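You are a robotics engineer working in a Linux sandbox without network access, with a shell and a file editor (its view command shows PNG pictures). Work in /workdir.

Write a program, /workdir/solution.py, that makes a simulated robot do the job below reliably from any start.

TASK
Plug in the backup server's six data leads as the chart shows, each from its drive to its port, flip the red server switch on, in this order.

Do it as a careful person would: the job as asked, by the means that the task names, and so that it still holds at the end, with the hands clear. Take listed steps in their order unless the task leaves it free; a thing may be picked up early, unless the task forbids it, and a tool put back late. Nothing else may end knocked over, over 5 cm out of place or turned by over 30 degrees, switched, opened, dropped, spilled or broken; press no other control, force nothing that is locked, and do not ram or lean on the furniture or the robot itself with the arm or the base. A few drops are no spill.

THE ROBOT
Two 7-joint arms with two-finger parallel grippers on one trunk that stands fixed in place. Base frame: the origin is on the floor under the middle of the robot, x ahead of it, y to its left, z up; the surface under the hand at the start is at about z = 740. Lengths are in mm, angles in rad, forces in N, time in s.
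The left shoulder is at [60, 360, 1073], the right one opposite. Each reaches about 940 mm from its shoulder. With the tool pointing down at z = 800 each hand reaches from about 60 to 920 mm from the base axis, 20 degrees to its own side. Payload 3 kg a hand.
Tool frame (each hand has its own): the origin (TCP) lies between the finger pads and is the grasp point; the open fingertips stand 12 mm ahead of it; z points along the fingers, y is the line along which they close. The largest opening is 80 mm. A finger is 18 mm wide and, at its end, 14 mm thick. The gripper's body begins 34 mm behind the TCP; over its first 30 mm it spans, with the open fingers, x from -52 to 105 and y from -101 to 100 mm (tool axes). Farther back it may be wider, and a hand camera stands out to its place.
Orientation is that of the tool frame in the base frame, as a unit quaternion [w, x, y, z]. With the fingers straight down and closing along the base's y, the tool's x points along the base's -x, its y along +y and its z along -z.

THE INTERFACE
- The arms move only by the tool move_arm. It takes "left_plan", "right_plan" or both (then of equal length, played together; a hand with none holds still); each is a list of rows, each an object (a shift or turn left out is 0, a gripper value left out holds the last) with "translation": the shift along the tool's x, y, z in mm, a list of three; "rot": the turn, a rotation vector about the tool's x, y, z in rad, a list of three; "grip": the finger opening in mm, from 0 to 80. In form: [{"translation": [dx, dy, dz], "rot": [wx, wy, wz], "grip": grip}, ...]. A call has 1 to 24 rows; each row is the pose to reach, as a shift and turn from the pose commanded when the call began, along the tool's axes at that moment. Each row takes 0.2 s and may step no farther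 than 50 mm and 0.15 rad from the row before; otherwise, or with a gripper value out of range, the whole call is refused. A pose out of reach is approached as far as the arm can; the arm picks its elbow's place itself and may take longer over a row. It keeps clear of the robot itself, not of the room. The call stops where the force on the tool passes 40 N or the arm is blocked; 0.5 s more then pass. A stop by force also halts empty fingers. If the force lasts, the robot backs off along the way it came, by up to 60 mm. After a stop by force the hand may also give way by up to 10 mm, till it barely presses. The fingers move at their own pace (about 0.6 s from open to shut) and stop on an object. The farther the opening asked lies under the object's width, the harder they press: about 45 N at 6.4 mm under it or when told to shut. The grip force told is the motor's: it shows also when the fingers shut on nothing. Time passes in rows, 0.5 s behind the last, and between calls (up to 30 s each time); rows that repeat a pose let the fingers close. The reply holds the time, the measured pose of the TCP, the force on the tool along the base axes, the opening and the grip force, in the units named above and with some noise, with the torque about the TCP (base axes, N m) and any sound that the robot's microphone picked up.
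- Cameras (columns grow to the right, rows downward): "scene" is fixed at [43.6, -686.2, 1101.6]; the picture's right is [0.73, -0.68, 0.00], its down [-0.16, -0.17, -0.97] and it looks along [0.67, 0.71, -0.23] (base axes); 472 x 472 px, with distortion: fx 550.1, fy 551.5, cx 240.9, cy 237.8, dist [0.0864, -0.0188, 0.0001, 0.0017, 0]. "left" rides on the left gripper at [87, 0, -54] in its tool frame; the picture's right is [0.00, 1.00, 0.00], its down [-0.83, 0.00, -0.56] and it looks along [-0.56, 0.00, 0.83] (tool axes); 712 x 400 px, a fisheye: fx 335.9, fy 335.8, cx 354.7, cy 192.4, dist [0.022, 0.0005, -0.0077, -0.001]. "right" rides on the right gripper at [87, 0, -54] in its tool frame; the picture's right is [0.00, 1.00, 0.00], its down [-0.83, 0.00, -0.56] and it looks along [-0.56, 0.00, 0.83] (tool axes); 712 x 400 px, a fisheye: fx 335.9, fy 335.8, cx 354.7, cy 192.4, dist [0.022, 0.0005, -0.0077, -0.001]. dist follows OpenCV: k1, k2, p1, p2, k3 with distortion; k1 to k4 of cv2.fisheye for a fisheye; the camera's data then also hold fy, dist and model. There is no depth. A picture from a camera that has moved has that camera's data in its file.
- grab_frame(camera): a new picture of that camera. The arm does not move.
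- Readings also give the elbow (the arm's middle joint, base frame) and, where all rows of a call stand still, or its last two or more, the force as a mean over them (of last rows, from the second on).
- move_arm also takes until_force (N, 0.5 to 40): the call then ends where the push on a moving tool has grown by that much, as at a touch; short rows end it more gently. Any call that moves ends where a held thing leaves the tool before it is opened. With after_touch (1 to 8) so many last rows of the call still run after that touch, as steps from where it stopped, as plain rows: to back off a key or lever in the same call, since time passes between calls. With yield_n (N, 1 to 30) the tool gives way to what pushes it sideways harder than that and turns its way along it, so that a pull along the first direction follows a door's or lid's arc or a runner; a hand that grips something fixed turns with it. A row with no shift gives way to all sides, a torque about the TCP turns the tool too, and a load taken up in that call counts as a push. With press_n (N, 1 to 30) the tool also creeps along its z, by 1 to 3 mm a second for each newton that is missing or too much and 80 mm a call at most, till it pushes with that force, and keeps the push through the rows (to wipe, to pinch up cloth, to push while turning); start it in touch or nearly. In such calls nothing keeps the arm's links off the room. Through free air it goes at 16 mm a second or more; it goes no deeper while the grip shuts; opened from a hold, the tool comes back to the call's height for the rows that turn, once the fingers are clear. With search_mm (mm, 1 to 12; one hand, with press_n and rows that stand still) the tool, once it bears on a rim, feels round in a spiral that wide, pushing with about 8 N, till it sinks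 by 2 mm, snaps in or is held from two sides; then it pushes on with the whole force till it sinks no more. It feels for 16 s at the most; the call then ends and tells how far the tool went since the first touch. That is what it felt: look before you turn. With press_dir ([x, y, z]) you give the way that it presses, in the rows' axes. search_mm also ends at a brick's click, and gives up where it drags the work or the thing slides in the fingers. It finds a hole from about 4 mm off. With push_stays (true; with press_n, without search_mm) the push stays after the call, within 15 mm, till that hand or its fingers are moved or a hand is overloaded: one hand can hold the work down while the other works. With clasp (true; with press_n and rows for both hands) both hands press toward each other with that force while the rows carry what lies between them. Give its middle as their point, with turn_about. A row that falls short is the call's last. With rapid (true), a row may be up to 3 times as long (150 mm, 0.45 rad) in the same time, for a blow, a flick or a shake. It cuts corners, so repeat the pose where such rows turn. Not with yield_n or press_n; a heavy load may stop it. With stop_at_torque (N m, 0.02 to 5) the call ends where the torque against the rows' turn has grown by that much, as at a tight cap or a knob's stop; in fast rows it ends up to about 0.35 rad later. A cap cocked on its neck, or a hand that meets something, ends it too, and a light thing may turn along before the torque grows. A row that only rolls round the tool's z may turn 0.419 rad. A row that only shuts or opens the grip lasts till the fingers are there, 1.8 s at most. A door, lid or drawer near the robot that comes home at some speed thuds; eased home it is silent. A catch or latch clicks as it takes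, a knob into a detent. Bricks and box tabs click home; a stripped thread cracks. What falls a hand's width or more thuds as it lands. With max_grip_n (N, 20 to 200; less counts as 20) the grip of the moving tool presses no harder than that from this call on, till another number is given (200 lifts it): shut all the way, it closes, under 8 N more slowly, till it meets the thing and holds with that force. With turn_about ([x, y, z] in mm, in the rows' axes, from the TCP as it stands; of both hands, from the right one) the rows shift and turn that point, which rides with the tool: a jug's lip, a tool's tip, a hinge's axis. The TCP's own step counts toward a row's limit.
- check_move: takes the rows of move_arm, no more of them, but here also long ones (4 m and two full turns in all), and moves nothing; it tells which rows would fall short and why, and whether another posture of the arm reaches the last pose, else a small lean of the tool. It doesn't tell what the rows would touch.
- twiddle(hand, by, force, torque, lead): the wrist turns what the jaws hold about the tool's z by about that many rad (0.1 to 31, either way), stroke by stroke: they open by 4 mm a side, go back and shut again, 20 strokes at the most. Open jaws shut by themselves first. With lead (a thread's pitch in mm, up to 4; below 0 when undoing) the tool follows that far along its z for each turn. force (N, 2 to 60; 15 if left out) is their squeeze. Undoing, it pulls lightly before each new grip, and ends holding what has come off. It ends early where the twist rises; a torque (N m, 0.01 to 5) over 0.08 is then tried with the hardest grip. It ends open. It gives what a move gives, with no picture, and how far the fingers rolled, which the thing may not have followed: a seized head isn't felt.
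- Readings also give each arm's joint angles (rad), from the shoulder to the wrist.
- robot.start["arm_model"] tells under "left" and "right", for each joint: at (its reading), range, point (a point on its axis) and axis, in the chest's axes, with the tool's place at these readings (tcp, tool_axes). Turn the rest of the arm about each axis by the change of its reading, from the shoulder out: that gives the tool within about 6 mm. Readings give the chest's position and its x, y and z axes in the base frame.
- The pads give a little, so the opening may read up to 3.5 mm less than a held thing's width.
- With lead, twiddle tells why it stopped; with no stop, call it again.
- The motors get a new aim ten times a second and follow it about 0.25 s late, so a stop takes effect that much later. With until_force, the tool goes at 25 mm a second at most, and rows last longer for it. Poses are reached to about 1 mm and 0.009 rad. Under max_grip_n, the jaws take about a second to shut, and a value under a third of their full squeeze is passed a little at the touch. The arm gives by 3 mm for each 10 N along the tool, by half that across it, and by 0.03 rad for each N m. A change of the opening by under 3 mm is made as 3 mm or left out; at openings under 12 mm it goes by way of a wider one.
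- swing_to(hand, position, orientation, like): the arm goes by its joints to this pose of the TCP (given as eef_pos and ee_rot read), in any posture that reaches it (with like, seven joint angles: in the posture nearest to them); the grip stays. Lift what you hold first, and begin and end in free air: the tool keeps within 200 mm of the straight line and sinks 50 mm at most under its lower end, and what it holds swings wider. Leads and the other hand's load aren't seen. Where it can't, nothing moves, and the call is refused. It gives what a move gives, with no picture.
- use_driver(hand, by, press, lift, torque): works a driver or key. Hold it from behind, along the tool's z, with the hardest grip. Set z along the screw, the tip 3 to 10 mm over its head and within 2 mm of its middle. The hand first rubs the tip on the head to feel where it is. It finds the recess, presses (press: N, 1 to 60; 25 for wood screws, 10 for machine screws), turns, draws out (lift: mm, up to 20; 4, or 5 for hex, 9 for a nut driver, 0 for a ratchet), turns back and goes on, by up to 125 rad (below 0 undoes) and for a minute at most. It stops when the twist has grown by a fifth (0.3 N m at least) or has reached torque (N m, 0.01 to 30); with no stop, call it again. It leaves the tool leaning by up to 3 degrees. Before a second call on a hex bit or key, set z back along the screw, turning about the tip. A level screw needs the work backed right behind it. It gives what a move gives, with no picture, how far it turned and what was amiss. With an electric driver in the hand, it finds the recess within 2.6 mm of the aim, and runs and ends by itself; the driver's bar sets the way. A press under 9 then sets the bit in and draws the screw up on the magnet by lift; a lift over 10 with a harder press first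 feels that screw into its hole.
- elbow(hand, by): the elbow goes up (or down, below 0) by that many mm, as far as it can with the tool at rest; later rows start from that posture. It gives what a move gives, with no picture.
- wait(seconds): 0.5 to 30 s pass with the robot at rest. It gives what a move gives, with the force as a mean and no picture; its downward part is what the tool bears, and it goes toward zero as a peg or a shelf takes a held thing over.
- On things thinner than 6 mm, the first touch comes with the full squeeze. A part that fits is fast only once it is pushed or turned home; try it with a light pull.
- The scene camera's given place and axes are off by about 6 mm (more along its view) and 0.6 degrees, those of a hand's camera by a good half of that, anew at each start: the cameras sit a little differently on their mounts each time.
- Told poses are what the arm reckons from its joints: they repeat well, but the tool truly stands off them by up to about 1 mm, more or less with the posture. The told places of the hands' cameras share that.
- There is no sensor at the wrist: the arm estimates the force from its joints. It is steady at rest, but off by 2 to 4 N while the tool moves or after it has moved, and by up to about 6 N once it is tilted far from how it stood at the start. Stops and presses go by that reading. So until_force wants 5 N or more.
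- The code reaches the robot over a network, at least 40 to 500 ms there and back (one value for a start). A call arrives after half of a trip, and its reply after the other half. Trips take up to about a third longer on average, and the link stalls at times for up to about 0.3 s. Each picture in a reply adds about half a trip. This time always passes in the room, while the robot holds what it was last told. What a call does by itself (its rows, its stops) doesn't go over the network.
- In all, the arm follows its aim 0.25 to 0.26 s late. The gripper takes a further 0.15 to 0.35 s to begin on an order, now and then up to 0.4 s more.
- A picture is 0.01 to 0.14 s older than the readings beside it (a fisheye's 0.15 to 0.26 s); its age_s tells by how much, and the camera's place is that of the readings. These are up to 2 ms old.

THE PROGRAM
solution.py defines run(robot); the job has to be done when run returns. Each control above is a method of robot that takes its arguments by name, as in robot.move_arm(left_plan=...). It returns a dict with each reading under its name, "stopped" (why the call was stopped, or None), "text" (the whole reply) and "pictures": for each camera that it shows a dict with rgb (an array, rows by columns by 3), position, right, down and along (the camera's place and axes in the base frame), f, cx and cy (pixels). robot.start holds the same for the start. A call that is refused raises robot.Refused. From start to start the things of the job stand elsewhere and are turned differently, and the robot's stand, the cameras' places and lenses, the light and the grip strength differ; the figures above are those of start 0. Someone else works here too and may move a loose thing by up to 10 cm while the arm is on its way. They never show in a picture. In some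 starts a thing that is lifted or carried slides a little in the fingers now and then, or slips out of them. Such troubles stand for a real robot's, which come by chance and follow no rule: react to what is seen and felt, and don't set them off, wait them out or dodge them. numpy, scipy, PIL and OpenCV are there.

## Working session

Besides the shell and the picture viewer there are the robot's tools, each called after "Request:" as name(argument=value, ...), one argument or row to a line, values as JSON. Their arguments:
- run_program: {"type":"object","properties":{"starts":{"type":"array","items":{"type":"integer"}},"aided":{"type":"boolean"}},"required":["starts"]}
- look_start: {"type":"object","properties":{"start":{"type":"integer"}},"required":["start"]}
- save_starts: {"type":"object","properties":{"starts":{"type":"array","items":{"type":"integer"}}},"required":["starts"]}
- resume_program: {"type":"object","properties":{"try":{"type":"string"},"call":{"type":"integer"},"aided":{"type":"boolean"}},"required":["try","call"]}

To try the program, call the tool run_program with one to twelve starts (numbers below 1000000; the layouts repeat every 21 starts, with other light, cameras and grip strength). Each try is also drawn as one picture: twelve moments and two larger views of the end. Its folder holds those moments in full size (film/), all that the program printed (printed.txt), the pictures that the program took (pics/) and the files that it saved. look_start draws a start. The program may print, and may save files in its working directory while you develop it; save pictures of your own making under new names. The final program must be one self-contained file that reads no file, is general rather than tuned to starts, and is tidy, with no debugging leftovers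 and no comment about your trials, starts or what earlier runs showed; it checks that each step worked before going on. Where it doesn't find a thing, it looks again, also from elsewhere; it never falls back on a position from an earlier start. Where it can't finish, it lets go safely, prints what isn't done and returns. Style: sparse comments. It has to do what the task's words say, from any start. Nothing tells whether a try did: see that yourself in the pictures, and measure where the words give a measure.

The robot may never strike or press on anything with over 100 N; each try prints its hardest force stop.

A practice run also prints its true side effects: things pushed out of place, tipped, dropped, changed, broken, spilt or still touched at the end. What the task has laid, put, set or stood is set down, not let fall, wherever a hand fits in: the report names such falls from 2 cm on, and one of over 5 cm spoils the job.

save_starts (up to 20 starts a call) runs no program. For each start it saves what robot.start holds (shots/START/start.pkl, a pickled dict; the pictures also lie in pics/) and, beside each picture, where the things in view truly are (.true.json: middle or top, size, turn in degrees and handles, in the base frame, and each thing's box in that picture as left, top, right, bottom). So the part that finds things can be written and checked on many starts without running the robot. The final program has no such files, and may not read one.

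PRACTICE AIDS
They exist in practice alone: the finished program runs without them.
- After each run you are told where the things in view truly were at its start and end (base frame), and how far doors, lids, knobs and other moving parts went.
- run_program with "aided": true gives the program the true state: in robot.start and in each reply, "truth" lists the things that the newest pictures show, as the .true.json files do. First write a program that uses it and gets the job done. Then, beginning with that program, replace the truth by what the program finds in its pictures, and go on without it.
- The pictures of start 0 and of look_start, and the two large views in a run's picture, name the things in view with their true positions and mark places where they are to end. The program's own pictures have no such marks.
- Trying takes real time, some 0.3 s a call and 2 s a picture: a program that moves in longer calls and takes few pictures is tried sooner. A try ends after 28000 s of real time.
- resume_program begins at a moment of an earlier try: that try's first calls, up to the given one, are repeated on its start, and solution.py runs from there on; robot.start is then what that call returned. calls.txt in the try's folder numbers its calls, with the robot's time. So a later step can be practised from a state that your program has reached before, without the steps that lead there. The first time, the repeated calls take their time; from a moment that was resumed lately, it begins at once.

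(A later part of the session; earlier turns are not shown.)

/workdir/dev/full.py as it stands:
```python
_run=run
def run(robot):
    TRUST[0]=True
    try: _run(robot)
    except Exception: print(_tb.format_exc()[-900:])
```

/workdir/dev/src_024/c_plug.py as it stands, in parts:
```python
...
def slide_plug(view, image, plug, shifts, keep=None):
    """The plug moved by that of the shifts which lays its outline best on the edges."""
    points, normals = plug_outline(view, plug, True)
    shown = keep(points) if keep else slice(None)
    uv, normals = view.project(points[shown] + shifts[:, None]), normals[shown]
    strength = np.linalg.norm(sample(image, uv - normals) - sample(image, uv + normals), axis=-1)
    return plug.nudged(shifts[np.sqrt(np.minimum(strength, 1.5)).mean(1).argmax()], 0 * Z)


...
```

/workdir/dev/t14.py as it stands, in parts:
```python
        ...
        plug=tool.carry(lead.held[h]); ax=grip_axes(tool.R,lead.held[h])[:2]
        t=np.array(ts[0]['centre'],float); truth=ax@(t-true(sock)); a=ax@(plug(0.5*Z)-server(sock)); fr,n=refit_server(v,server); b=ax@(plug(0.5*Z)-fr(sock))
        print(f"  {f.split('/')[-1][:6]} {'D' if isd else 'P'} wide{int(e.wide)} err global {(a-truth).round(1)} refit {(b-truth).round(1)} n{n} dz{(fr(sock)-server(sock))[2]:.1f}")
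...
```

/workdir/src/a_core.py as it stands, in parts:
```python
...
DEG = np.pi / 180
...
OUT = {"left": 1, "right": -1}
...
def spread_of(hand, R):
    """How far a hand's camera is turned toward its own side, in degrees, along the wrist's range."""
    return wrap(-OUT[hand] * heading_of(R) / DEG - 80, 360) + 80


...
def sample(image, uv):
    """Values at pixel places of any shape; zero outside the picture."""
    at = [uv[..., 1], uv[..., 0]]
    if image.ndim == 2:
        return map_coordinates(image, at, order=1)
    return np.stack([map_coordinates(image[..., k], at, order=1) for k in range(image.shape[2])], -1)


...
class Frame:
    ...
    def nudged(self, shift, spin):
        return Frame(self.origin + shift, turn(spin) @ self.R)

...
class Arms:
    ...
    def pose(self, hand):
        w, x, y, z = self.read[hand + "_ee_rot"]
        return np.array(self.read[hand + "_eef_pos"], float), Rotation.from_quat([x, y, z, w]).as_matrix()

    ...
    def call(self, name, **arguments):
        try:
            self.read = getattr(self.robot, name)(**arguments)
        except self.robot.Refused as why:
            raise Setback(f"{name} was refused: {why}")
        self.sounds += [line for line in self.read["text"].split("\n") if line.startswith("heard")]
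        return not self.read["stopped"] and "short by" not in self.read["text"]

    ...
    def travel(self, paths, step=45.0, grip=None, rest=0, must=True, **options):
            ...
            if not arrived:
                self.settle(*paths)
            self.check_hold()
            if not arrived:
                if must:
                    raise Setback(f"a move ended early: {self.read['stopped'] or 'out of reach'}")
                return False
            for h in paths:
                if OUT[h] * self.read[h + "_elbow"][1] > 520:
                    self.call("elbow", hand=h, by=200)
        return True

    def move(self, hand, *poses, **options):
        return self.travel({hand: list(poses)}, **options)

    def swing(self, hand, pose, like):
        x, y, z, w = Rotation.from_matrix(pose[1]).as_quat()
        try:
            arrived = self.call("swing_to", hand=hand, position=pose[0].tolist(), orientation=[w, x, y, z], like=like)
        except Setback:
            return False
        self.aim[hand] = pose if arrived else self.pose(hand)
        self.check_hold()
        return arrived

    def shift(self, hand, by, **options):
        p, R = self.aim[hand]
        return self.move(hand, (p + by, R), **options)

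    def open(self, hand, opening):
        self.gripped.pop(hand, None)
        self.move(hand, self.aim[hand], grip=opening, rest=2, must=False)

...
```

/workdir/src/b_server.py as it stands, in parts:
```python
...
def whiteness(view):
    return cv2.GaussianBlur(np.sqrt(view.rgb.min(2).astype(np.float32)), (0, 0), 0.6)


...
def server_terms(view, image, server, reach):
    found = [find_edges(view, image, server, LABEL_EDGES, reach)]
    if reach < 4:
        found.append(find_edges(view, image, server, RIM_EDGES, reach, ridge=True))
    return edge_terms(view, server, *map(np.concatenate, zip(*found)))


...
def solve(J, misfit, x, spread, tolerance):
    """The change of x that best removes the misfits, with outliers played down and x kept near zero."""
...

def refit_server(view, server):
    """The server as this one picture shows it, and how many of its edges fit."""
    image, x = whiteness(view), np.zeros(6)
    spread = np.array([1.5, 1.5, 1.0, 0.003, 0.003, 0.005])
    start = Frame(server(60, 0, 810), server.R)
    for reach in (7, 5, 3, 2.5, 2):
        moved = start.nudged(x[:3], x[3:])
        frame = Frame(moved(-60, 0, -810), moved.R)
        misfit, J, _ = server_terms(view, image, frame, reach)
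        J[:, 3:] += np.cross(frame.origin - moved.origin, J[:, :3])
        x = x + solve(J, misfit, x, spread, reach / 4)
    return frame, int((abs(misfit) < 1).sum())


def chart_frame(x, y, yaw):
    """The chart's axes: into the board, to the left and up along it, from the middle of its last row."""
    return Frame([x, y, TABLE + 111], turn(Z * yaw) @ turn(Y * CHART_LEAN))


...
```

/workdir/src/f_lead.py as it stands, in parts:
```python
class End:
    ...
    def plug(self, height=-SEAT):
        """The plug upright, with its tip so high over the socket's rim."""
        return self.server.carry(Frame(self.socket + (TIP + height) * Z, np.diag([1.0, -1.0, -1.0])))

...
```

```bash
cd /workdir; cat dev/ed.py; rm -rf dev/src_026; cp -r src dev/src_026; python3 - <<'E'
exec(open('/workdir/dev/ed.py').read())
def sub(f,a,b):
    s=open('src/'+f).read(); assert s.count(a)==1,(f,a,s.count(a)); open('src/'+f,'w').write(s.replace(a,b))
def between(f,a,b,new):
    s=open('src/'+f).read(); i=s.index(a); j=s.index(b,i) if b else len(s); open('src/'+f,'w').write(s[:i]+new+s[j:])
sub('a_core.py','''                if OUT[h] * self.read[h + "_elbow"][1] > 520:
''','''                if OUT[h] * self.read[h + "_elbow"][1] > max(440, OUT[h] * self.aim[h][0][1] + 100):
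''')
between('a_core.py','    def swing(','    def shift(','''    def swing(self, hand, pose, **options):
        """Go through free air by the joints, to a posture with the elbow upright."""
        p, R = pose
        wrist = p - 240 * R[:, 2]
        inward, side = np.arctan2(360 - OUT[hand] * wrist[1], wrist[0] - 60), -OUT[hand] * R[1, 2]
        like = [inward, 0, 0, 2.3, side, 1.1, inward - spread_of(hand, R) * DEG - side / 2]
        x, y, z, w = Rotation.from_matrix(R).as_quat()
        try:
            arrived = self.call("swing_to", hand=hand, position=p.tolist(), orientation=[w, x, y, z], like=like)
            self.aim[hand] = pose if arrived else self.pose(hand)
        except Setback:
            arrived = False
        if options or not arrived:
            self.move(hand, pose, must=False, **options)

''')
between('b_server.py','def refit_server(','def chart_frame','''def refit_server(views, server, free=1.5):
    """The server as these pictures show it, and how many of its edges fit."""
    images, x = [whiteness(view) for view in views], np.zeros(6)
    spread = np.array([free, free, 1.0, 0.002, 0.002, free / 300])
    for reach in (7, 5, 3, 2.5, 2):
        terms = [server_terms(view, image, server.nudged(x[:3], x[3:]), reach)[:2] for view, image in zip(views, images)]
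        misfit, J = map(np.concatenate, zip(*terms))
        x = x + solve(J, misfit, x, spread * [1, 1, 1, 0, 0, 1] + 1e-6, reach / 4)
    return server.nudged(x[:3], x[3:]), int((abs(misfit) < 1).sum())


''')
sub('b_server.py','''    spread = np.array([free, free, 1.0, 0.002, 0.002, free / 300])
''','''    spread = np.array([free, free, 1.0, 1e-6, 1e-6, free / 300])
''')
sub('b_server.py','spread * [1, 1, 1, 0, 0, 1] + 1e-6,','spread,')
sub('c_plug.py','''    strength = np.linalg.norm(sample(image, uv - normals) - sample(image, uv + normals), axis=-1)
    return plug.nudged(shifts[np.sqrt(np.minimum(strength, 1.5)).mean(1).argmax()], 0 * Z)
''','''    drop = sample(image, uv - normals) - sample(image, uv + normals)
    score = np.sqrt(np.minimum(np.linalg.norm(drop, axis=-1), 1.5)) + 2 * drop[..., 3:].sum(-1)
    return plug.nudged(shifts[(score.mean(1) - 0.01 * abs(shifts @ plug.R[:, 2])).argmax()], 0 * Z)
''')
E
sed -i 's/refit_server(v,server)/refit_server([v],server)/' dev/t14.py; python3 dev/t15.py runs/026_start{6,1,2,12,9,10} runs/024_start{0,17,8}; python3 dev/t14.py runs/026_start{6,1,2,9} runs/024_start{0,17,8} 2>&1 | awk '/ n[0-9]/{match($0,/ n[0-9]+/); n=substr($0,RSTART+2,RLENGTH-2); if ($2=="D") print; next} {print}' | cut -c1-90
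```

```text
def sub(f,*pairs):
    f='/workdir/'+f; s=open(f).read()
    for a,b in pairs:
        assert a in s,(f,a); s=s.replace(a,b)
    open(f,'w').write(s)
def between(f,a,b,new):
    f='/workdir/'+f; s=open(f).read(); i=s.index(a); j=s.index(b,i+1) if b else len(s)
    open(f,'w').write(s[:i]+new+s[j:])
026_start6/121r_yinspect.pk 3 [4.56 1.17 0.83]
026_start2/239l_winspect.pk 3 [-0.02 -1.48  7.26]
024_start8/081r_yinspect.pk 0 [7.44 0.71 3.42]
024_start8/081r_yinspect.pk 3 [ 8.12 -0.43  5.03]
024_start8/093r_yinspect.pk 0 [ 0.08 -0.32  2.92]
024_start8/093r_yinspect.pk 3 [ 0.07 -0.3   2.91]
024_start8/166r_winspect.pk 0 [-6.51 -1.23  0.1 ]
024_start8/166r_winspect.pk 3 [-6.51 -1.23  0.1 ]
024_start8/176r_winspect.pk 0 [-5.35 -0.26 -0.08]
024_start8/176r_winspect.pk 3 [-5.35 -0.26 -0.08]
410 [-0.29  0.25  0.77] [1.7  0.83 0.7 ]
runs/026_start6 [-0.02  0.5   0.  ] 10
  035l_g D wide1 err global [-0.1 -0.8] refit [-0.7 -0.8] n18 dz0.8
  068l_y D wide1 err global [-0.6 -0.6] refit [-0.4 -0.2] n57 dz0.4
  089l_y D wide1 err global [-1.  -0.5] refit [-0.6 -0. ] n56 dz0.5
  145l_r D wide1 err global [ 0.8 -1. ] refit [ 1.5 -0.2] n57 dz0.3
  169r_b D wide1 err global [-1.1  0.1] refit [0.9 5. ] n20 dz-1.5
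  204r_w D wide1 err global [0.6 0.5] refit [-0.4 -0.2] n28 dz0.2
runs/026_start1 [ 0.29 -0.41  0.  ] 8
  034l_g D wide1 err global [-0.5  0.6] refit [1.4 1.2] n22 dz-0.8
  035l_g D wide1 err global [-0.4  0.8] refit [0.3 0.6] n8 dz0.3
  062l_y D wide1 err global [3.2 0.8] refit [3.3 0.1] n51 dz-0.2
  063l_y D wide1 err global [1.1 0.6] refit [0.1 2.2] n37 dz0.4
  086l_r D wide1 err global [-1.1  0.6] refit [-0.8  0.2] n44 dz-0.0
  109r_b D wide1 err global [0.2 1.2] refit [1.5 3.6] n15 dz-0.5
runs/026_start2 [-0.93 -0.47  0.  ] 8
  037l_g D wide1 err global [-1.   0.4] refit [-1.9 -0.2] n22 dz1.3
  073l_y D wide1 err global [-0.7  0.5] refit [ 0.7 -1.6] n59 dz1.1
  096l_y D wide1 err global [0.1 1.2] refit [ 1.2 -1. ] n54 dz0.7
  142l_r D wide1 err global [-0.3  0.2] refit [ 1.4 -0.4] n55 dz0.2
  237r_w D wide1 err global [ 1.7 -0.1] refit [2.4 0.2] n41 dz0.0
  238r_w D wide1 err global [ 2.1 -0.3] refit [2.8 0.3] n40 dz0.2
runs/026_start9 [ 2.18 -0.19  0.  ] 4
  117r_b D wide1 err global [ 1.2 -1.5] refit [ 1.9 -1.8] n18 dz-0.4
  118r_b D wide1 err global [ 0.9 -1.1] refit [-1.  -0.7] n28 dz0.5
  156r_w D wide1 err global [ 2.  -1.5] refit [ 1.5 -1. ] n88 dz-0.3
  157r_w D wide1 err global [ 2.1 -1.4] refit [ 1.6 -0.9] n89 dz-0.2
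runs/024_start0 [ 0.31  0.08 -0.  ] 10
  055l_g D wide1 err global [-2.7  0.2] refit [-4.5 -0.6] n15 dz0.7
  097l_y D wide1 err global [-2.4  1.1] refit [-1.8  0.4] n47 dz-0.2
  125l_r D wide1 err global [-3.3  0.5] refit [-3.1  0.6] n43 dz-0.4
  151r_b D wide1 err global [-2.3 -0.1] refit [-3.4 -2.4] n17 dz1.0
  198r_w D wide1 err global [-1.   0.7] refit [-0.5  0.7] n37 dz0.3
runs/024_start17 [-0.21  0.34 -0.  ] 10
  039l_g D wide1 err global [-0.3 -0.1] refit [-3.1 -0.8] n11 dz0.3
  067l_y D wide1 err global [-0.4  0. ] refit [-0.1 -0.5] n47 dz-0.2
  100l_r D wide1 err global [-1.  -0.5] refit [-0.7 -1.5] n58 dz-0.2
  126r_b D wide1 err global [-3.2 -0.4] refit [-0.4 -2.2] n25 dz-1.0
  161r_w D wide1 err global [0.1 0.9] refit [0.5 0.5] n53 dz-0.2
runs/024_start8 [-0.62 -0.09  0.  ] 10
  037l_g D wide1 err global [-1.4 -0.2] refit [-1.5  0.1] n7 dz0.5
  091l_y D wide1 err global [-1.9  0.3] refit [-0.8 -0.8] n56 dz-0.4
  119l_r D wide1 err global [-1.1 -0. ] refit [-0.1 -0.7] n57 dz-0.4
  150r_b D wide1 err global [-1.3 -0.3] refit [-2.2  0. ] n16 dz0.5
  176r_w D wide1 err global [-5.3  0.3] refit [-3.9  1.5] n44 dz-0.1
  177r_w D wide1 err global [-3.3 -0.3] refit [-2.   0.5] n41 dz-0.1
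(True, True) 38 [-0.57  0.03 -0.29 -0.02] [1.74 0.72 1.85 1.4 ]
(False, False) 36 [-0.44  0.48 -0.43  0.05] [1.79 0.73 1.5  0.41]
```

```bash
cd /workdir; wc -l src/*.py dev/rec.py dev/full.py; cat src/a_core.py
```

```text
  312 src/a_core.py
  214 src/b_server.py
  185 src/c_plug.py
   47 src/d_room.py
   91 src/e_room.py
  453 src/f_lead.py
   31 src/z_main.py
   78 dev/rec.py
    5 dev/full.py
 1416 total
"""Plug the backup server's data leads in as its chart shows, then switch it on."""
import cv2
import numpy as np
from scipy.ndimage import map_coordinates
from scipy.optimize import linear_sum_assignment
from scipy.spatial.transform import Rotation

cv2.setNumThreads(1)

X, Y, Z = np.eye(3)
DEG = np.pi / 180
HANDS = ("left", "right")
OUT = {"left": 1, "right": -1}
OTHER = {"left": "right", "right": "left"}
TABLE = 740.0
HUES = {"red": 0, "yellow": 48, "green": 128, "blue": 218, "purple": 276}


class Setback(Exception):
    """A step did not work, and the state has to be looked at anew."""


def unit(v):
    v = np.asarray(v, float)
    return v / (np.linalg.norm(v, axis=-1, keepdims=True) + 1e-12)


def turn(v):
    return Rotation.from_rotvec(v).as_matrix()


def rotvec(R):
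    return Rotation.from_matrix(R).as_rotvec()


def wrap(angle, period=2 * np.pi):
    return (angle + period / 2) % period - period / 2


def attitude(heading, lean=0.0):
    """Fingers down, leaning toward the camera's side, which at heading 0 faces the robot."""
    return turn(Z * heading) @ turn(-Y * lean) @ np.diag([-1.0, 1.0, -1.0])


def outward(hand, degrees=90):
    """The heading that turns a hand's camera so far toward its own side."""
    return -OUT[hand] * degrees * DEG


def heading_of(R):
    return np.arctan2(-R[0, 1], R[1, 1])


def spread_of(hand, R):
    """How far a hand's camera is turned toward its own side, in degrees, along the wrist's range."""
    return wrap(-OUT[hand] * heading_of(R) / DEG - 80, 360) + 80


def blend(hand, a, b, s):
    """A pose part of the way from a to b that keeps within the wrist's range."""
    ha, hb = (outward(hand, spread_of(hand, R)) for R in (a[1], b[1]))
    Ra, Rb = turn(-Z * ha) @ a[1], turn(-Z * hb) @ b[1]
    R = turn(Z * (ha + s * (hb - ha))) @ Ra @ turn(s * rotvec(Ra.T @ Rb))
    return a[0] + s * (b[0] - a[0]), R


def sample(image, uv):
    """Values at pixel places of any shape; zero outside the picture."""
    at = [uv[..., 1], uv[..., 0]]
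    if image.ndim == 2:
        return map_coordinates(image, at, order=1)
    return np.stack([map_coordinates(image[..., k], at, order=1) for k in range(image.shape[2])], -1)


def hue_map(rgb, colour):
    """How much each pixel looks like a coloured lead, from 0 to 1."""
    hsv = cv2.cvtColor(rgb.astype(np.float32) / 255, cv2.COLOR_RGB2HSV)
    near = np.clip((30 - abs(wrap(hsv[..., 0] - HUES[colour], 360))) / 10, 0, 1)
    return near * np.clip((hsv[..., 1] - 0.25) / 0.3, 0, 1) * np.clip((hsv[..., 2] - 0.05) / 0.05, 0, 1)


class Frame:
    """A place and axes."""

    def __init__(self, origin, R):
        self.origin, self.R = np.asarray(origin, float), R

    def __call__(self, *points):
        return np.asarray(points if len(points) > 1 else points[0], float) @ self.R.T + self.origin

    def local(self, points):
        return (points - self.origin) @ self.R

    def carry(self, inner):
        """A frame that is given in this one's axes."""
        return Frame(self(inner.origin), self.R @ inner.R)

    def inner(self, outer):
        return Frame(self.local(outer.origin), self.R.T @ outer.R)

    def nudged(self, shift, spin):
        return Frame(self.origin + shift, turn(spin) @ self.R)

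    @property
    def yaw(self):
        return heading_of(self.R)


class View:
    """A picture with its camera."""

    def __init__(self, picture, hand=None):
        self.rgb = np.asarray(picture["rgb"])
        self.hand = hand
        u, _, vt = np.linalg.svd(np.array([picture[k] for k in ("right", "down", "along")], float).T)
        self.told = np.array(picture["position"], float), u @ vt
        self.pos, self.R = self.told
        self.f = np.array([picture["f"], picture.get("fy", picture["f"])])
        self.c = np.array([picture["cx"], picture["cy"]])
        self.k = np.array(picture.get("dist", np.zeros(5)), float)
        self.fisheye = picture.get("model") == "fisheye"

    def correct(self, error):
        pos, R = self.told
        self.pos, self.R = pos + R @ error[:3], R @ turn(error[3:])
        return self

    def pixel(self, q):
        k = self.k
        if self.fisheye:
            r = np.hypot(q[..., 0], q[..., 1]) + 1e-9
            t = np.minimum(np.arctan2(r, q[..., 2]), 1.4)
            s = t * t
            gain = t * (1 + s * (k[0] + s * (k[1] + s * (k[2] + s * k[3])))) / r
            return q[..., :2] * gain[..., None] * self.f + self.c
        m = q[..., :2] / np.maximum(q[..., 2:], 1.0)
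        s = np.minimum((m * m).sum(-1, keepdims=True), 1.0)
        return m * (1 + s * (k[0] + s * k[1])) * self.f + self.c

    def project(self, points):
        return self.pixel((np.asarray(points, float) - self.pos) @ self.R)

    def rays(self, uv):
        """The directions in which a fisheye's pixels look."""
        m, k = (uv - self.c) / self.f, self.k
        t = d = np.linalg.norm(m, axis=-1, keepdims=True) + 1e-9
        for _ in range(4):
            s = t * t
            t = d / (1 + s * (k[0] + s * (k[1] + s * (k[2] + s * k[3]))))
        return np.concatenate([m * np.sin(t) / d, np.cos(t)], -1) @ self.R.T

    def slope(self, points):
        """Pixels moved per mm along the base axes, for each point: n x 3 x 2."""
        return (self.project(points[:, None] + 0.1 * np.eye(3)) - self.project(points)[:, None]) / 0.1

    def inside(self, uv, margin=4):
        h, w = self.rgb.shape[:2]
        return (uv > margin).all(-1) & (uv < [w - 1 - margin, h - 1 - margin]).all(-1)

    def flat(self, corner, across, down, size, image=None):
        """The picture as it would lie on a plane."""
        cols, rows = np.meshgrid(np.arange(size[0]), np.arange(size[1]))
        uv = self.project(corner + cols[..., None] * across + rows[..., None] * down).astype(np.float32)
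        return cv2.remap(self.rgb if image is None else image, uv[..., 0], uv[..., 1], cv2.INTER_LINEAR)


class Arms:
    """Moves, readings and pictures of both hands."""

    def __init__(self, robot):
        self.robot = robot
        self.read = robot.start
        self.aim = {h: self.pose(h) for h in HANDS}
        self.error = {h: np.zeros(6) for h in HANDS}
        self.gripped = {}
        self.sounds = []
        self.mount = {}
        for h in HANDS:
            view = View(robot.start["pictures"][h])
            p, R = self.pose(h)
            self.mount[h] = R.T @ (view.pos - p), R.T @ view.R

    def pose(self, hand):
        w, x, y, z = self.read[hand + "_ee_rot"]
        return np.array(self.read[hand + "_eef_pos"], float), Rotation.from_quat([x, y, z, w]).as_matrix()

    def width(self, hand):
        return self.read[hand + "_grip_width"]

    def call(self, name, **arguments):
        try:
            self.read = getattr(self.robot, name)(**arguments)
        except self.robot.Refused as why:
            raise Setback(f"{name} was refused: {why}")
        self.sounds += [line for line in self.read["text"].split("\n") if line.startswith("heard")]
        return not self.read["stopped"] and "short by" not in self.read["text"]

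    def settle(self, *hands):
        """Take the measured poses as the commanded ones, as the robot does after a stop."""
        for h in hands:
            self.aim[h] = self.pose(h)

    def heard(self, sound, since):
        return any(sound in line for line in self.sounds[since:])

    def check_hold(self):
        slipped = [h for h, width in self.gripped.items() if self.width(h) < min(width - 3, 8) or self.width(h) < 1]
        self.gripped = {h: self.width(h) for h in self.gripped if self.width(h) >= 1}
        if slipped:
            raise Setback(f"the plug slipped out of the {slipped[0]} hand")

    def force(self, hand):
        return np.array(self.read[hand + "_wrist_force"], float)

    def reaches(self, hand, *poses):
        way = [blend(hand, self.aim[hand], poses[0], s) for s in (1 / 3, 2 / 3)] + list(poses)
        return "short" not in self.robot.check_move(**{hand + "_plan": self.rows(hand, way)})["text"]

    def rows(self, hand, poses):
        p0, R0 = self.aim[hand]
        return [{"translation": (R0.T @ (p - p0)).tolist(), "rot": rotvec(R0.T @ R).tolist()} for p, R in poses]

    def travel(self, paths, step=45.0, grip=None, rest=0, must=True, **options):
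        """Take the hands through their lists of poses together; tells whether they arrived."""
        poses = {h: [] for h in paths}
        last = {h: self.aim[h] for h in paths}
        for goals in zip(*paths.values()):
            legs = [(h, last[h], goal) for h, goal in zip(paths, goals)]
            length = max(np.linalg.norm(b[0] - a[0]) for _, a, b in legs)
            angle = max(np.linalg.norm(rotvec(blend(*leg, s)[1].T @ blend(*leg, s + 0.01)[1]))
                        for leg in legs for s in (0, 0.5, 0.99)) * 100
            n = int(max(length / step, angle / 0.14)) + 1
            for h, a, b in legs:
                poses[h] += [blend(h, a, b, (i + 1) / n) for i in range(n)]
                last[h] = b
        total = len(poses[h]) + rest
        size = -(-total // -(-total // 20))
        for first in range(0, total, size):
            part = {h: (poses[h] + [last[h]] * rest)[first:first + size] for h in paths}
            plans = {h + "_plan": self.rows(h, part[h]) for h in paths}
            if grip is not None:
                for plan in plans.values():
                    plan[0]["grip"] = float(grip)
            arrived = self.call("move_arm", **plans, **options)
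            self.aim.update({h: part[h][-1] for h in paths})
            if not arrived:
                self.settle(*paths)
            self.check_hold()
            if not arrived:
                if must:
                    raise Setback(f"a move ended early: {self.read['stopped'] or 'out of reach'}")
                return False
            for h in paths:
                if OUT[h] * self.read[h + "_elbow"][1] > max(440, OUT[h] * self.aim[h][0][1] + 100):
                    self.call("elbow", hand=h, by=200)
        return True

    def move(self, hand, *poses, **options):
        return self.travel({hand: list(poses)}, **options)

    def swing(self, hand, pose, **options):
        """Go through free air by the joints, to a posture with the elbow upright."""
        p, R = pose
        wrist = p - 240 * R[:, 2]
        inward, side = np.arctan2(360 - OUT[hand] * wrist[1], wrist[0] - 60), -OUT[hand] * R[1, 2]
        like = [inward, 0, 0, 2.3, side, 1.1, inward - spread_of(hand, R) * DEG - side / 2]
        x, y, z, w = Rotation.from_matrix(R).as_quat()
        try:
            arrived = self.call("swing_to", hand=hand, position=p.tolist(), orientation=[w, x, y, z], like=like)
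            self.aim[hand] = pose if arrived else self.pose(hand)
        except Setback:
            arrived = False
        if options or not arrived:
            self.move(hand, pose, must=False, **options)

    def shift(self, hand, by, **options):
        p, R = self.aim[hand]
        return self.move(hand, (p + by, R), **options)

    def open(self, hand, opening):
        self.gripped.pop(hand, None)
        self.move(hand, self.aim[hand], grip=opening, rest=2, must=False)

    def shut(self, hand):
        self.move(hand, self.aim[hand], grip=0, rest=2, must=False)
        if self.width(hand) >= 1:
            self.gripped[hand] = self.width(hand)
        return self.width(hand)

    def wait(self, seconds):
        self.call("wait", seconds=seconds)
        self.check_hold()

    def look(self, hand):
        picture = self.robot.grab_frame(camera=hand)["pictures"][hand]
        return View(picture, hand).correct(self.error[hand])

    def tool_of(self, view):
        """The frame of the hand that took a picture."""
        offset, axes = self.mount[view.hand]
        R = view.told[1] @ axes.T
        return Frame(view.told[0] - R @ offset, R)

    def facing(self, hand, eye, target):
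        """The hand's pose that puts its camera at the eye, looking at the target."""
        along = unit(target - eye)
        right = unit(np.cross(Z, along))
        offset, axes = self.mount[hand]
        R = np.array([right, np.cross(along, right), along]).T @ axes.T
        return eye - R @ offset, R
```

```bash
cd /workdir; cat src/b_server.py
```

```text
# The server's own axes: from the middle of the port row back to the drives, to the left, and up.
ROW = 100.0 - 40.0 * np.arange(6)
PORTS = [np.array([0.0, v, 779.7]) for v in ROW]
DRIVES = [np.array([137.9, v, 858.0]) for v in ROW]
ROCKER = np.array([-73.5, -124.8, 783.4])
LAMP = np.array([-83.1, -97.4, 774.0])
PORT_LABELS = [(np.array([-29.0, v, 767.7]), 12.3 * X, 11.3 * Y) for v in ROW]
TOP_LABELS = [(np.array([107.4, v, 856.7]), 13.1 * X, 10.8 * Y) for v in ROW]
FRONT_LABELS = [(np.array([94.5, v, 834.4]), 13.3 * Z, 10.4 * Y) for v in ROW]
RIMS = [(slot, 6.9 * X, 3.1 * Y) for slot in PORTS + DRIVES]
SERVER_BOXES = [((-60, -150, 740), (178, 150, 770)), ((-98, -146, 740), (-52, -84, 786)),
                ((-14, -112, 740), (14, 112, 781)), ((80, -122, 740), (176, 122, 822)),
                ((93, -111, 740), (165, 111, 858))]
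CHART_LEAN = 22 * DEG
CHART_ROWS = 37.0 * np.arange(5, -1, -1)


def outlines(rectangles, count=4):
    """Points along the rectangles' sides, each with the way inward, the way along and the face's normal."""
    rows = []
    for middle, a, b in rectangles:
        for side, along in ((a, b), (-a, b), (b, a), (-b, a)):
            rows += [(middle + side + s * along, unit(-side), unit(along), unit(np.cross(a, b)))
                     for s in np.linspace(-0.7, 0.7, count)]
    return np.array(rows).transpose(1, 0, 2)


def whiteness(view):
    return cv2.GaussianBlur(np.sqrt(view.rgb.min(2).astype(np.float32)), (0, 0), 0.6)


def find_edges(view, image, frame, model, reach, ridge=False):
    """Where a model's outlines truly run in the picture: points, pixels and the normals there."""
    points, (inward, along, face) = frame(model[0]), model[1:] @ frame.R.T
    uv = view.project(points)
    tangent = unit(view.project(points + 0.5 * along) - uv)
    normal = tangent[:, ::-1] * [-1, 1]
    normal *= np.sign(((view.project(points + 0.5 * inward) - uv) * normal).sum(1, keepdims=True))
    steps = np.arange(-reach - 1.5, reach + 1.51, 0.25)
    line = uv[:, None] + steps[:, None] * normal[:, None]
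    cut = np.mean([sample(image, line + k * tangent[:, None]) for k in (-1, 0, 1)], 0)
    answer = 1.5 * (2 * cut[:, 6:-6] - cut[:, 12:] - cut[:, :-12]) if ridge else cut[:, 10:-2] - cut[:, 2:-10]
    best = answer.argmax(1)
    good = (answer.max(1) > 1.5) & (best > 0) & (best < answer.shape[1] - 1) & view.inside(uv, reach + 3)
    good &= (unit(view.pos - points) * face).sum(1) > 0.3
    return points[good], (uv + steps[6:-6][best][:, None] * normal)[good], normal[good]


def edge_terms(view, frame, points, uv, normal):
    """The edges' misfits, with their slopes for a nudge of the frame and of the camera."""
    misfit = ((view.project(points) - uv) * normal).sum(1)
    g = np.einsum("nij,nj->ni", view.slope(points), normal)
    by_frame = np.c_[g, np.cross(points - frame.origin, g)]
    by_camera = -np.c_[g @ view.R, np.cross(points - view.pos, g) @ view.R]
    return misfit, by_frame, by_camera


LABEL_EDGES = outlines(PORT_LABELS + TOP_LABELS + FRONT_LABELS)
RIM_EDGES = outlines(RIMS)


def server_terms(view, image, server, reach):
    found = [find_edges(view, image, server, LABEL_EDGES, reach)]
    if reach < 4:
        found.append(find_edges(view, image, server, RIM_EDGES, reach, ridge=True))
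    return edge_terms(view, server, *map(np.concatenate, zip(*found)))


def spot_server(views):
    """The server's rough place, by its green board and row of white labels."""
    corner, size, pitch = np.array([1000.0, 560.0, 768.0]), (374, 280), 3.0
    cols, rows = np.meshgrid(np.arange(-60, 61), np.arange(-45, 46))
    best = 0.0, None
    for view in views:
        rgb = view.rgb.astype(np.float32)
        green = np.clip(((rgb[..., 1] - rgb[..., [0, 2]].max(2)) / (rgb[..., 1] + 10) - 0.08) * 8, 0, 1)
        maps = [view.flat(corner, -pitch * Y, -pitch * X, size, m) for m in (green, whiteness(view) / 16)]
        for yaw in np.arange(-30, 31, 3) * DEG:
            u, v, _ = np.moveaxis(np.stack([-pitch * rows, -pitch * cols, 0 * rows], -1) @ turn(Z * yaw), -1, 0)
            board = (abs(u - 4) < 50) & (abs(v) < 130)
            ring = (abs(u - 4) < 66) & (abs(v) < 146) & ~board
            strip = (abs(u + 29) < 12) & (abs(v) < 130)
            label = strip & (abs(wrap(v - 20, 40)) < 11)
            board &= ~label
            scores = [cv2.filter2D(m, -1, (a / a.sum() - b / b.sum()).astype(np.float32))
                      for m, a, b in ((maps[0], board, ring | label), (maps[1], label, strip & ~label))]
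            score = np.minimum(scores[0], 0.5) * np.maximum(scores[1], 0) * (scores[0] > 0)
            row, col = np.unravel_index(score.argmax(), score.shape)
            if score[row, col] > best[0]:
                best = score[row, col], Frame((corner - pitch * (row * X + col * Y)) * [1, 1, 0], turn(Z * yaw))
    return best[1] if best[0] > 0.03 else None


def align_server(views, server, span=15):
    """Shift and turn the server's frame till its labels lie on those in the pictures."""
    points, inward = LABEL_EDGES[:2]
    grid = np.arange(-span, span + 1, 2.5)
    shifts = np.array([[a, b, 0] for a in grid for b in grid])
    images = [whiteness(view) for view in views]
    best = -np.inf, server
    for spin in np.arange(-4.5, 5, 1.5) * DEG:
        frame = server.nudged(0, Z * spin)
        score = sum(sign * sample(image, view.project(frame(points + sign * 2.5 * inward)[::2] + shifts[:, None])).sum(1)
                    for view, image in zip(views, images) for sign in (1, -1))
        if score.max() > best[0]:
            best = score.max(), frame.nudged(shifts[score.argmax()], 0 * Z)
    return best[1]


def calibrate(views, server):
    """Fit the server's place and how both cameras sit on their hands; also tells the share of edges that fit."""
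    images = [whiteness(view) for view in views]
    spread = np.r_[30, 30, 2, 1e-4, 1e-4, 0.1, [2.5, 2.5, 4.5, 0.006, 0.006, 0.006] * 2,
                   [0.5, 0.5, 0.5, 0.002, 0.002, 0.002] * len(views)]
    x = np.zeros(len(spread))
    for reach in (12, 9, 7, 5, 3.5, 3, 2.5, 2, 2):
        frame = server.nudged(x[:3], x[3:6])
        slopes, misfits = [], []
        for i, (view, image) in enumerate(zip(views, images)):
            mount, own = 6 + 6 * HANDS.index(view.hand) + np.arange(6), 18 + 6 * i + np.arange(6)
            misfit, by_frame, by_camera = server_terms(view.correct(x[mount] + x[own]), image, frame, reach)
            J = np.zeros((len(misfit), len(x)))
            J[:, :6], J[:, mount], J[:, own] = by_frame, by_camera, by_camera
            slopes.append(J)
            misfits.append(misfit)
        x = x + solve(np.vstack(slopes), np.concatenate(misfits), x, spread, reach / 4)
    share = min((abs(m) < 1).sum() for m in misfits) / LABEL_EDGES.shape[1]
    return server.nudged(x[:3], x[3:6]), {"left": x[6:12], "right": x[12:18]}, share


def solve(J, misfit, x, spread, tolerance):
    """The change of x that best removes the misfits, with outliers played down and x kept near zero."""
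    J, change = J * spread, np.zeros(len(x))
    for scale in (3 * tolerance, 1.5 * tolerance, tolerance):
        weight = 1 / (1 + ((misfit + J @ change) / scale) ** 2)
        change = -np.linalg.solve(J.T @ (J * weight[:, None]) + np.eye(len(x)), J.T @ (weight * misfit) + x / spread)
    return change * spread


def refit_server(views, server, free=1.5):
    """The server as these pictures show it, and how many of its edges fit."""
    images, x = [whiteness(view) for view in views], np.zeros(6)
    spread = np.array([free, free, 1.0, 1e-6, 1e-6, free / 300])
    for reach in (7, 5, 3, 2.5, 2):
        terms = [server_terms(view, image, server.nudged(x[:3], x[3:]), reach)[:2] for view, image in zip(views, images)]
        misfit, J = map(np.concatenate, zip(*terms))
        x = x + solve(J, misfit, x, spread, reach / 4)
    return server.nudged(x[:3], x[3:]), int((abs(misfit) < 1).sum())


def chart_frame(x, y, yaw):
    """The chart's axes: into the board, to the left and up along it, from the middle of its last row."""
    return Frame([x, y, TABLE + 111], turn(Z * yaw) @ turn(Y * CHART_LEAN))


BAR_EDGES = outlines([(row * Z, 12.5 * Z, 113.3 * Y) for row in CHART_ROWS], 8) * np.array([1, -1, 1, 1])[:, None, None]


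def find_chart(view, server):
    """The chart's frame by its six bars, or None."""
    image = whiteness(view)
    rgb = cv2.GaussianBlur(view.rgb, (0, 0), 1.2).astype(np.float32)
    tint = (rgb.max(2) - rgb.min(2)) / (rgb.max(2) + 20)
    bars = np.array([[0, v, row] for row in CHART_ROWS for v in (-100, -70, 70, 100)])
    gaps = np.array([[0, v, row + up] for row in CHART_ROWS for v, up in ((-85, 18.5), (85, -18.5), (-124, 0), (124, 0))])
    places = server(np.array([[u, v, 0] for u in range(180, 460, 6) for v in range(-360, 361, 8)]))
    best = -np.inf, None
    for yaw in np.arange(-20, 21, 5) * DEG:
        frame = chart_frame(0, 0, yaw)
        on, off = (view.project(frame(p) + places[:, None]) for p in (bars, gaps))
        score = (sample(tint, on) - sample(tint, off) + sample(image, off) / 32).mean(1)
        if score.max() > best[0]:
            best = score.max(), frame.nudged(places[score.argmax()], 0 * Z)
    x, spread = np.zeros(6), np.array([20, 20, 2, 1e-3, 0.01, 0.1])
    for reach in (6, 5, 4, 3, 2, 2):
        chart = best[1].nudged(x[:3], x[3:])
        misfit, J, _ = edge_terms(view, chart, *find_edges(view, image, chart, BAR_EDGES, reach))
        x = x + solve(J, misfit, x, spread, reach / 4)
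    return chart if (abs(misfit) < 1).sum() > 90 else None


def glyph(view, frame, middle, up, left):
    """A printed sign, cut to its ink and scaled to a fixed size."""
    up, left = frame.R @ up, frame.R @ left
    patch = view.flat(frame(middle) + up + left, -left / 32, -up / 32, (65, 65)).astype(np.float32).mean(2)
    dark, paper = np.percentile(patch, [3, 80])
    ink = np.clip((paper - patch) / max(paper - dark, 1), 0, 1)
    _, parts, stats, _ = cv2.connectedComponentsWithStats((ink > 0.5).astype(np.uint8))
    if len(stats) < 2:
        return np.zeros(24 * 16)
    x, y, w, h = stats[1 + stats[1:, 4].argmax(), :4]
    ink = cv2.GaussianBlur(cv2.resize(ink[y:y + h, x:x + w], (16, 24), interpolation=cv2.INTER_AREA), (0, 0), 1)
    return unit((ink - ink.mean()).ravel())


def read_chart(view, chart, label_views, server):
    """The chart's rows as (colour, drive, port), by matching its signs with the labels; None if unclear."""
    columns = []
    for v, labels in ((151.5, FRONT_LABELS), (-151.0, PORT_LABELS)):
        signs = np.array([glyph(view, chart, np.array([0, v, row]), 17.5 * Z, 17.5 * Y) for row in CHART_ROWS])
        likeness = np.max([signs @ np.array([glyph(seen, server, m, 0.88 * up, 0.8 * left) for m, up, left in labels]).T
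                           for seen in label_views], 0)
        columns.append(linear_sum_assignment(-likeness)[1].tolist())
        if likeness[range(6), columns[-1]].min() < 0.5:
            return None
    maps = {colour: hue_map(view.rgb, colour) for colour in HUES}
    colours = []
    for row in CHART_ROWS:
        uv = view.project(chart(np.array([[0, v, row] for v in (-100, -85, -70, 70, 85, 100)])))
        share = {colour: sample(image, uv).mean() for colour, image in maps.items()}
        colours.append(max(share, key=share.get) if max(share.values()) > 0.4 else "white")
    return list(zip(colours, *columns)) if len(set(colours)) == 6 else None
```

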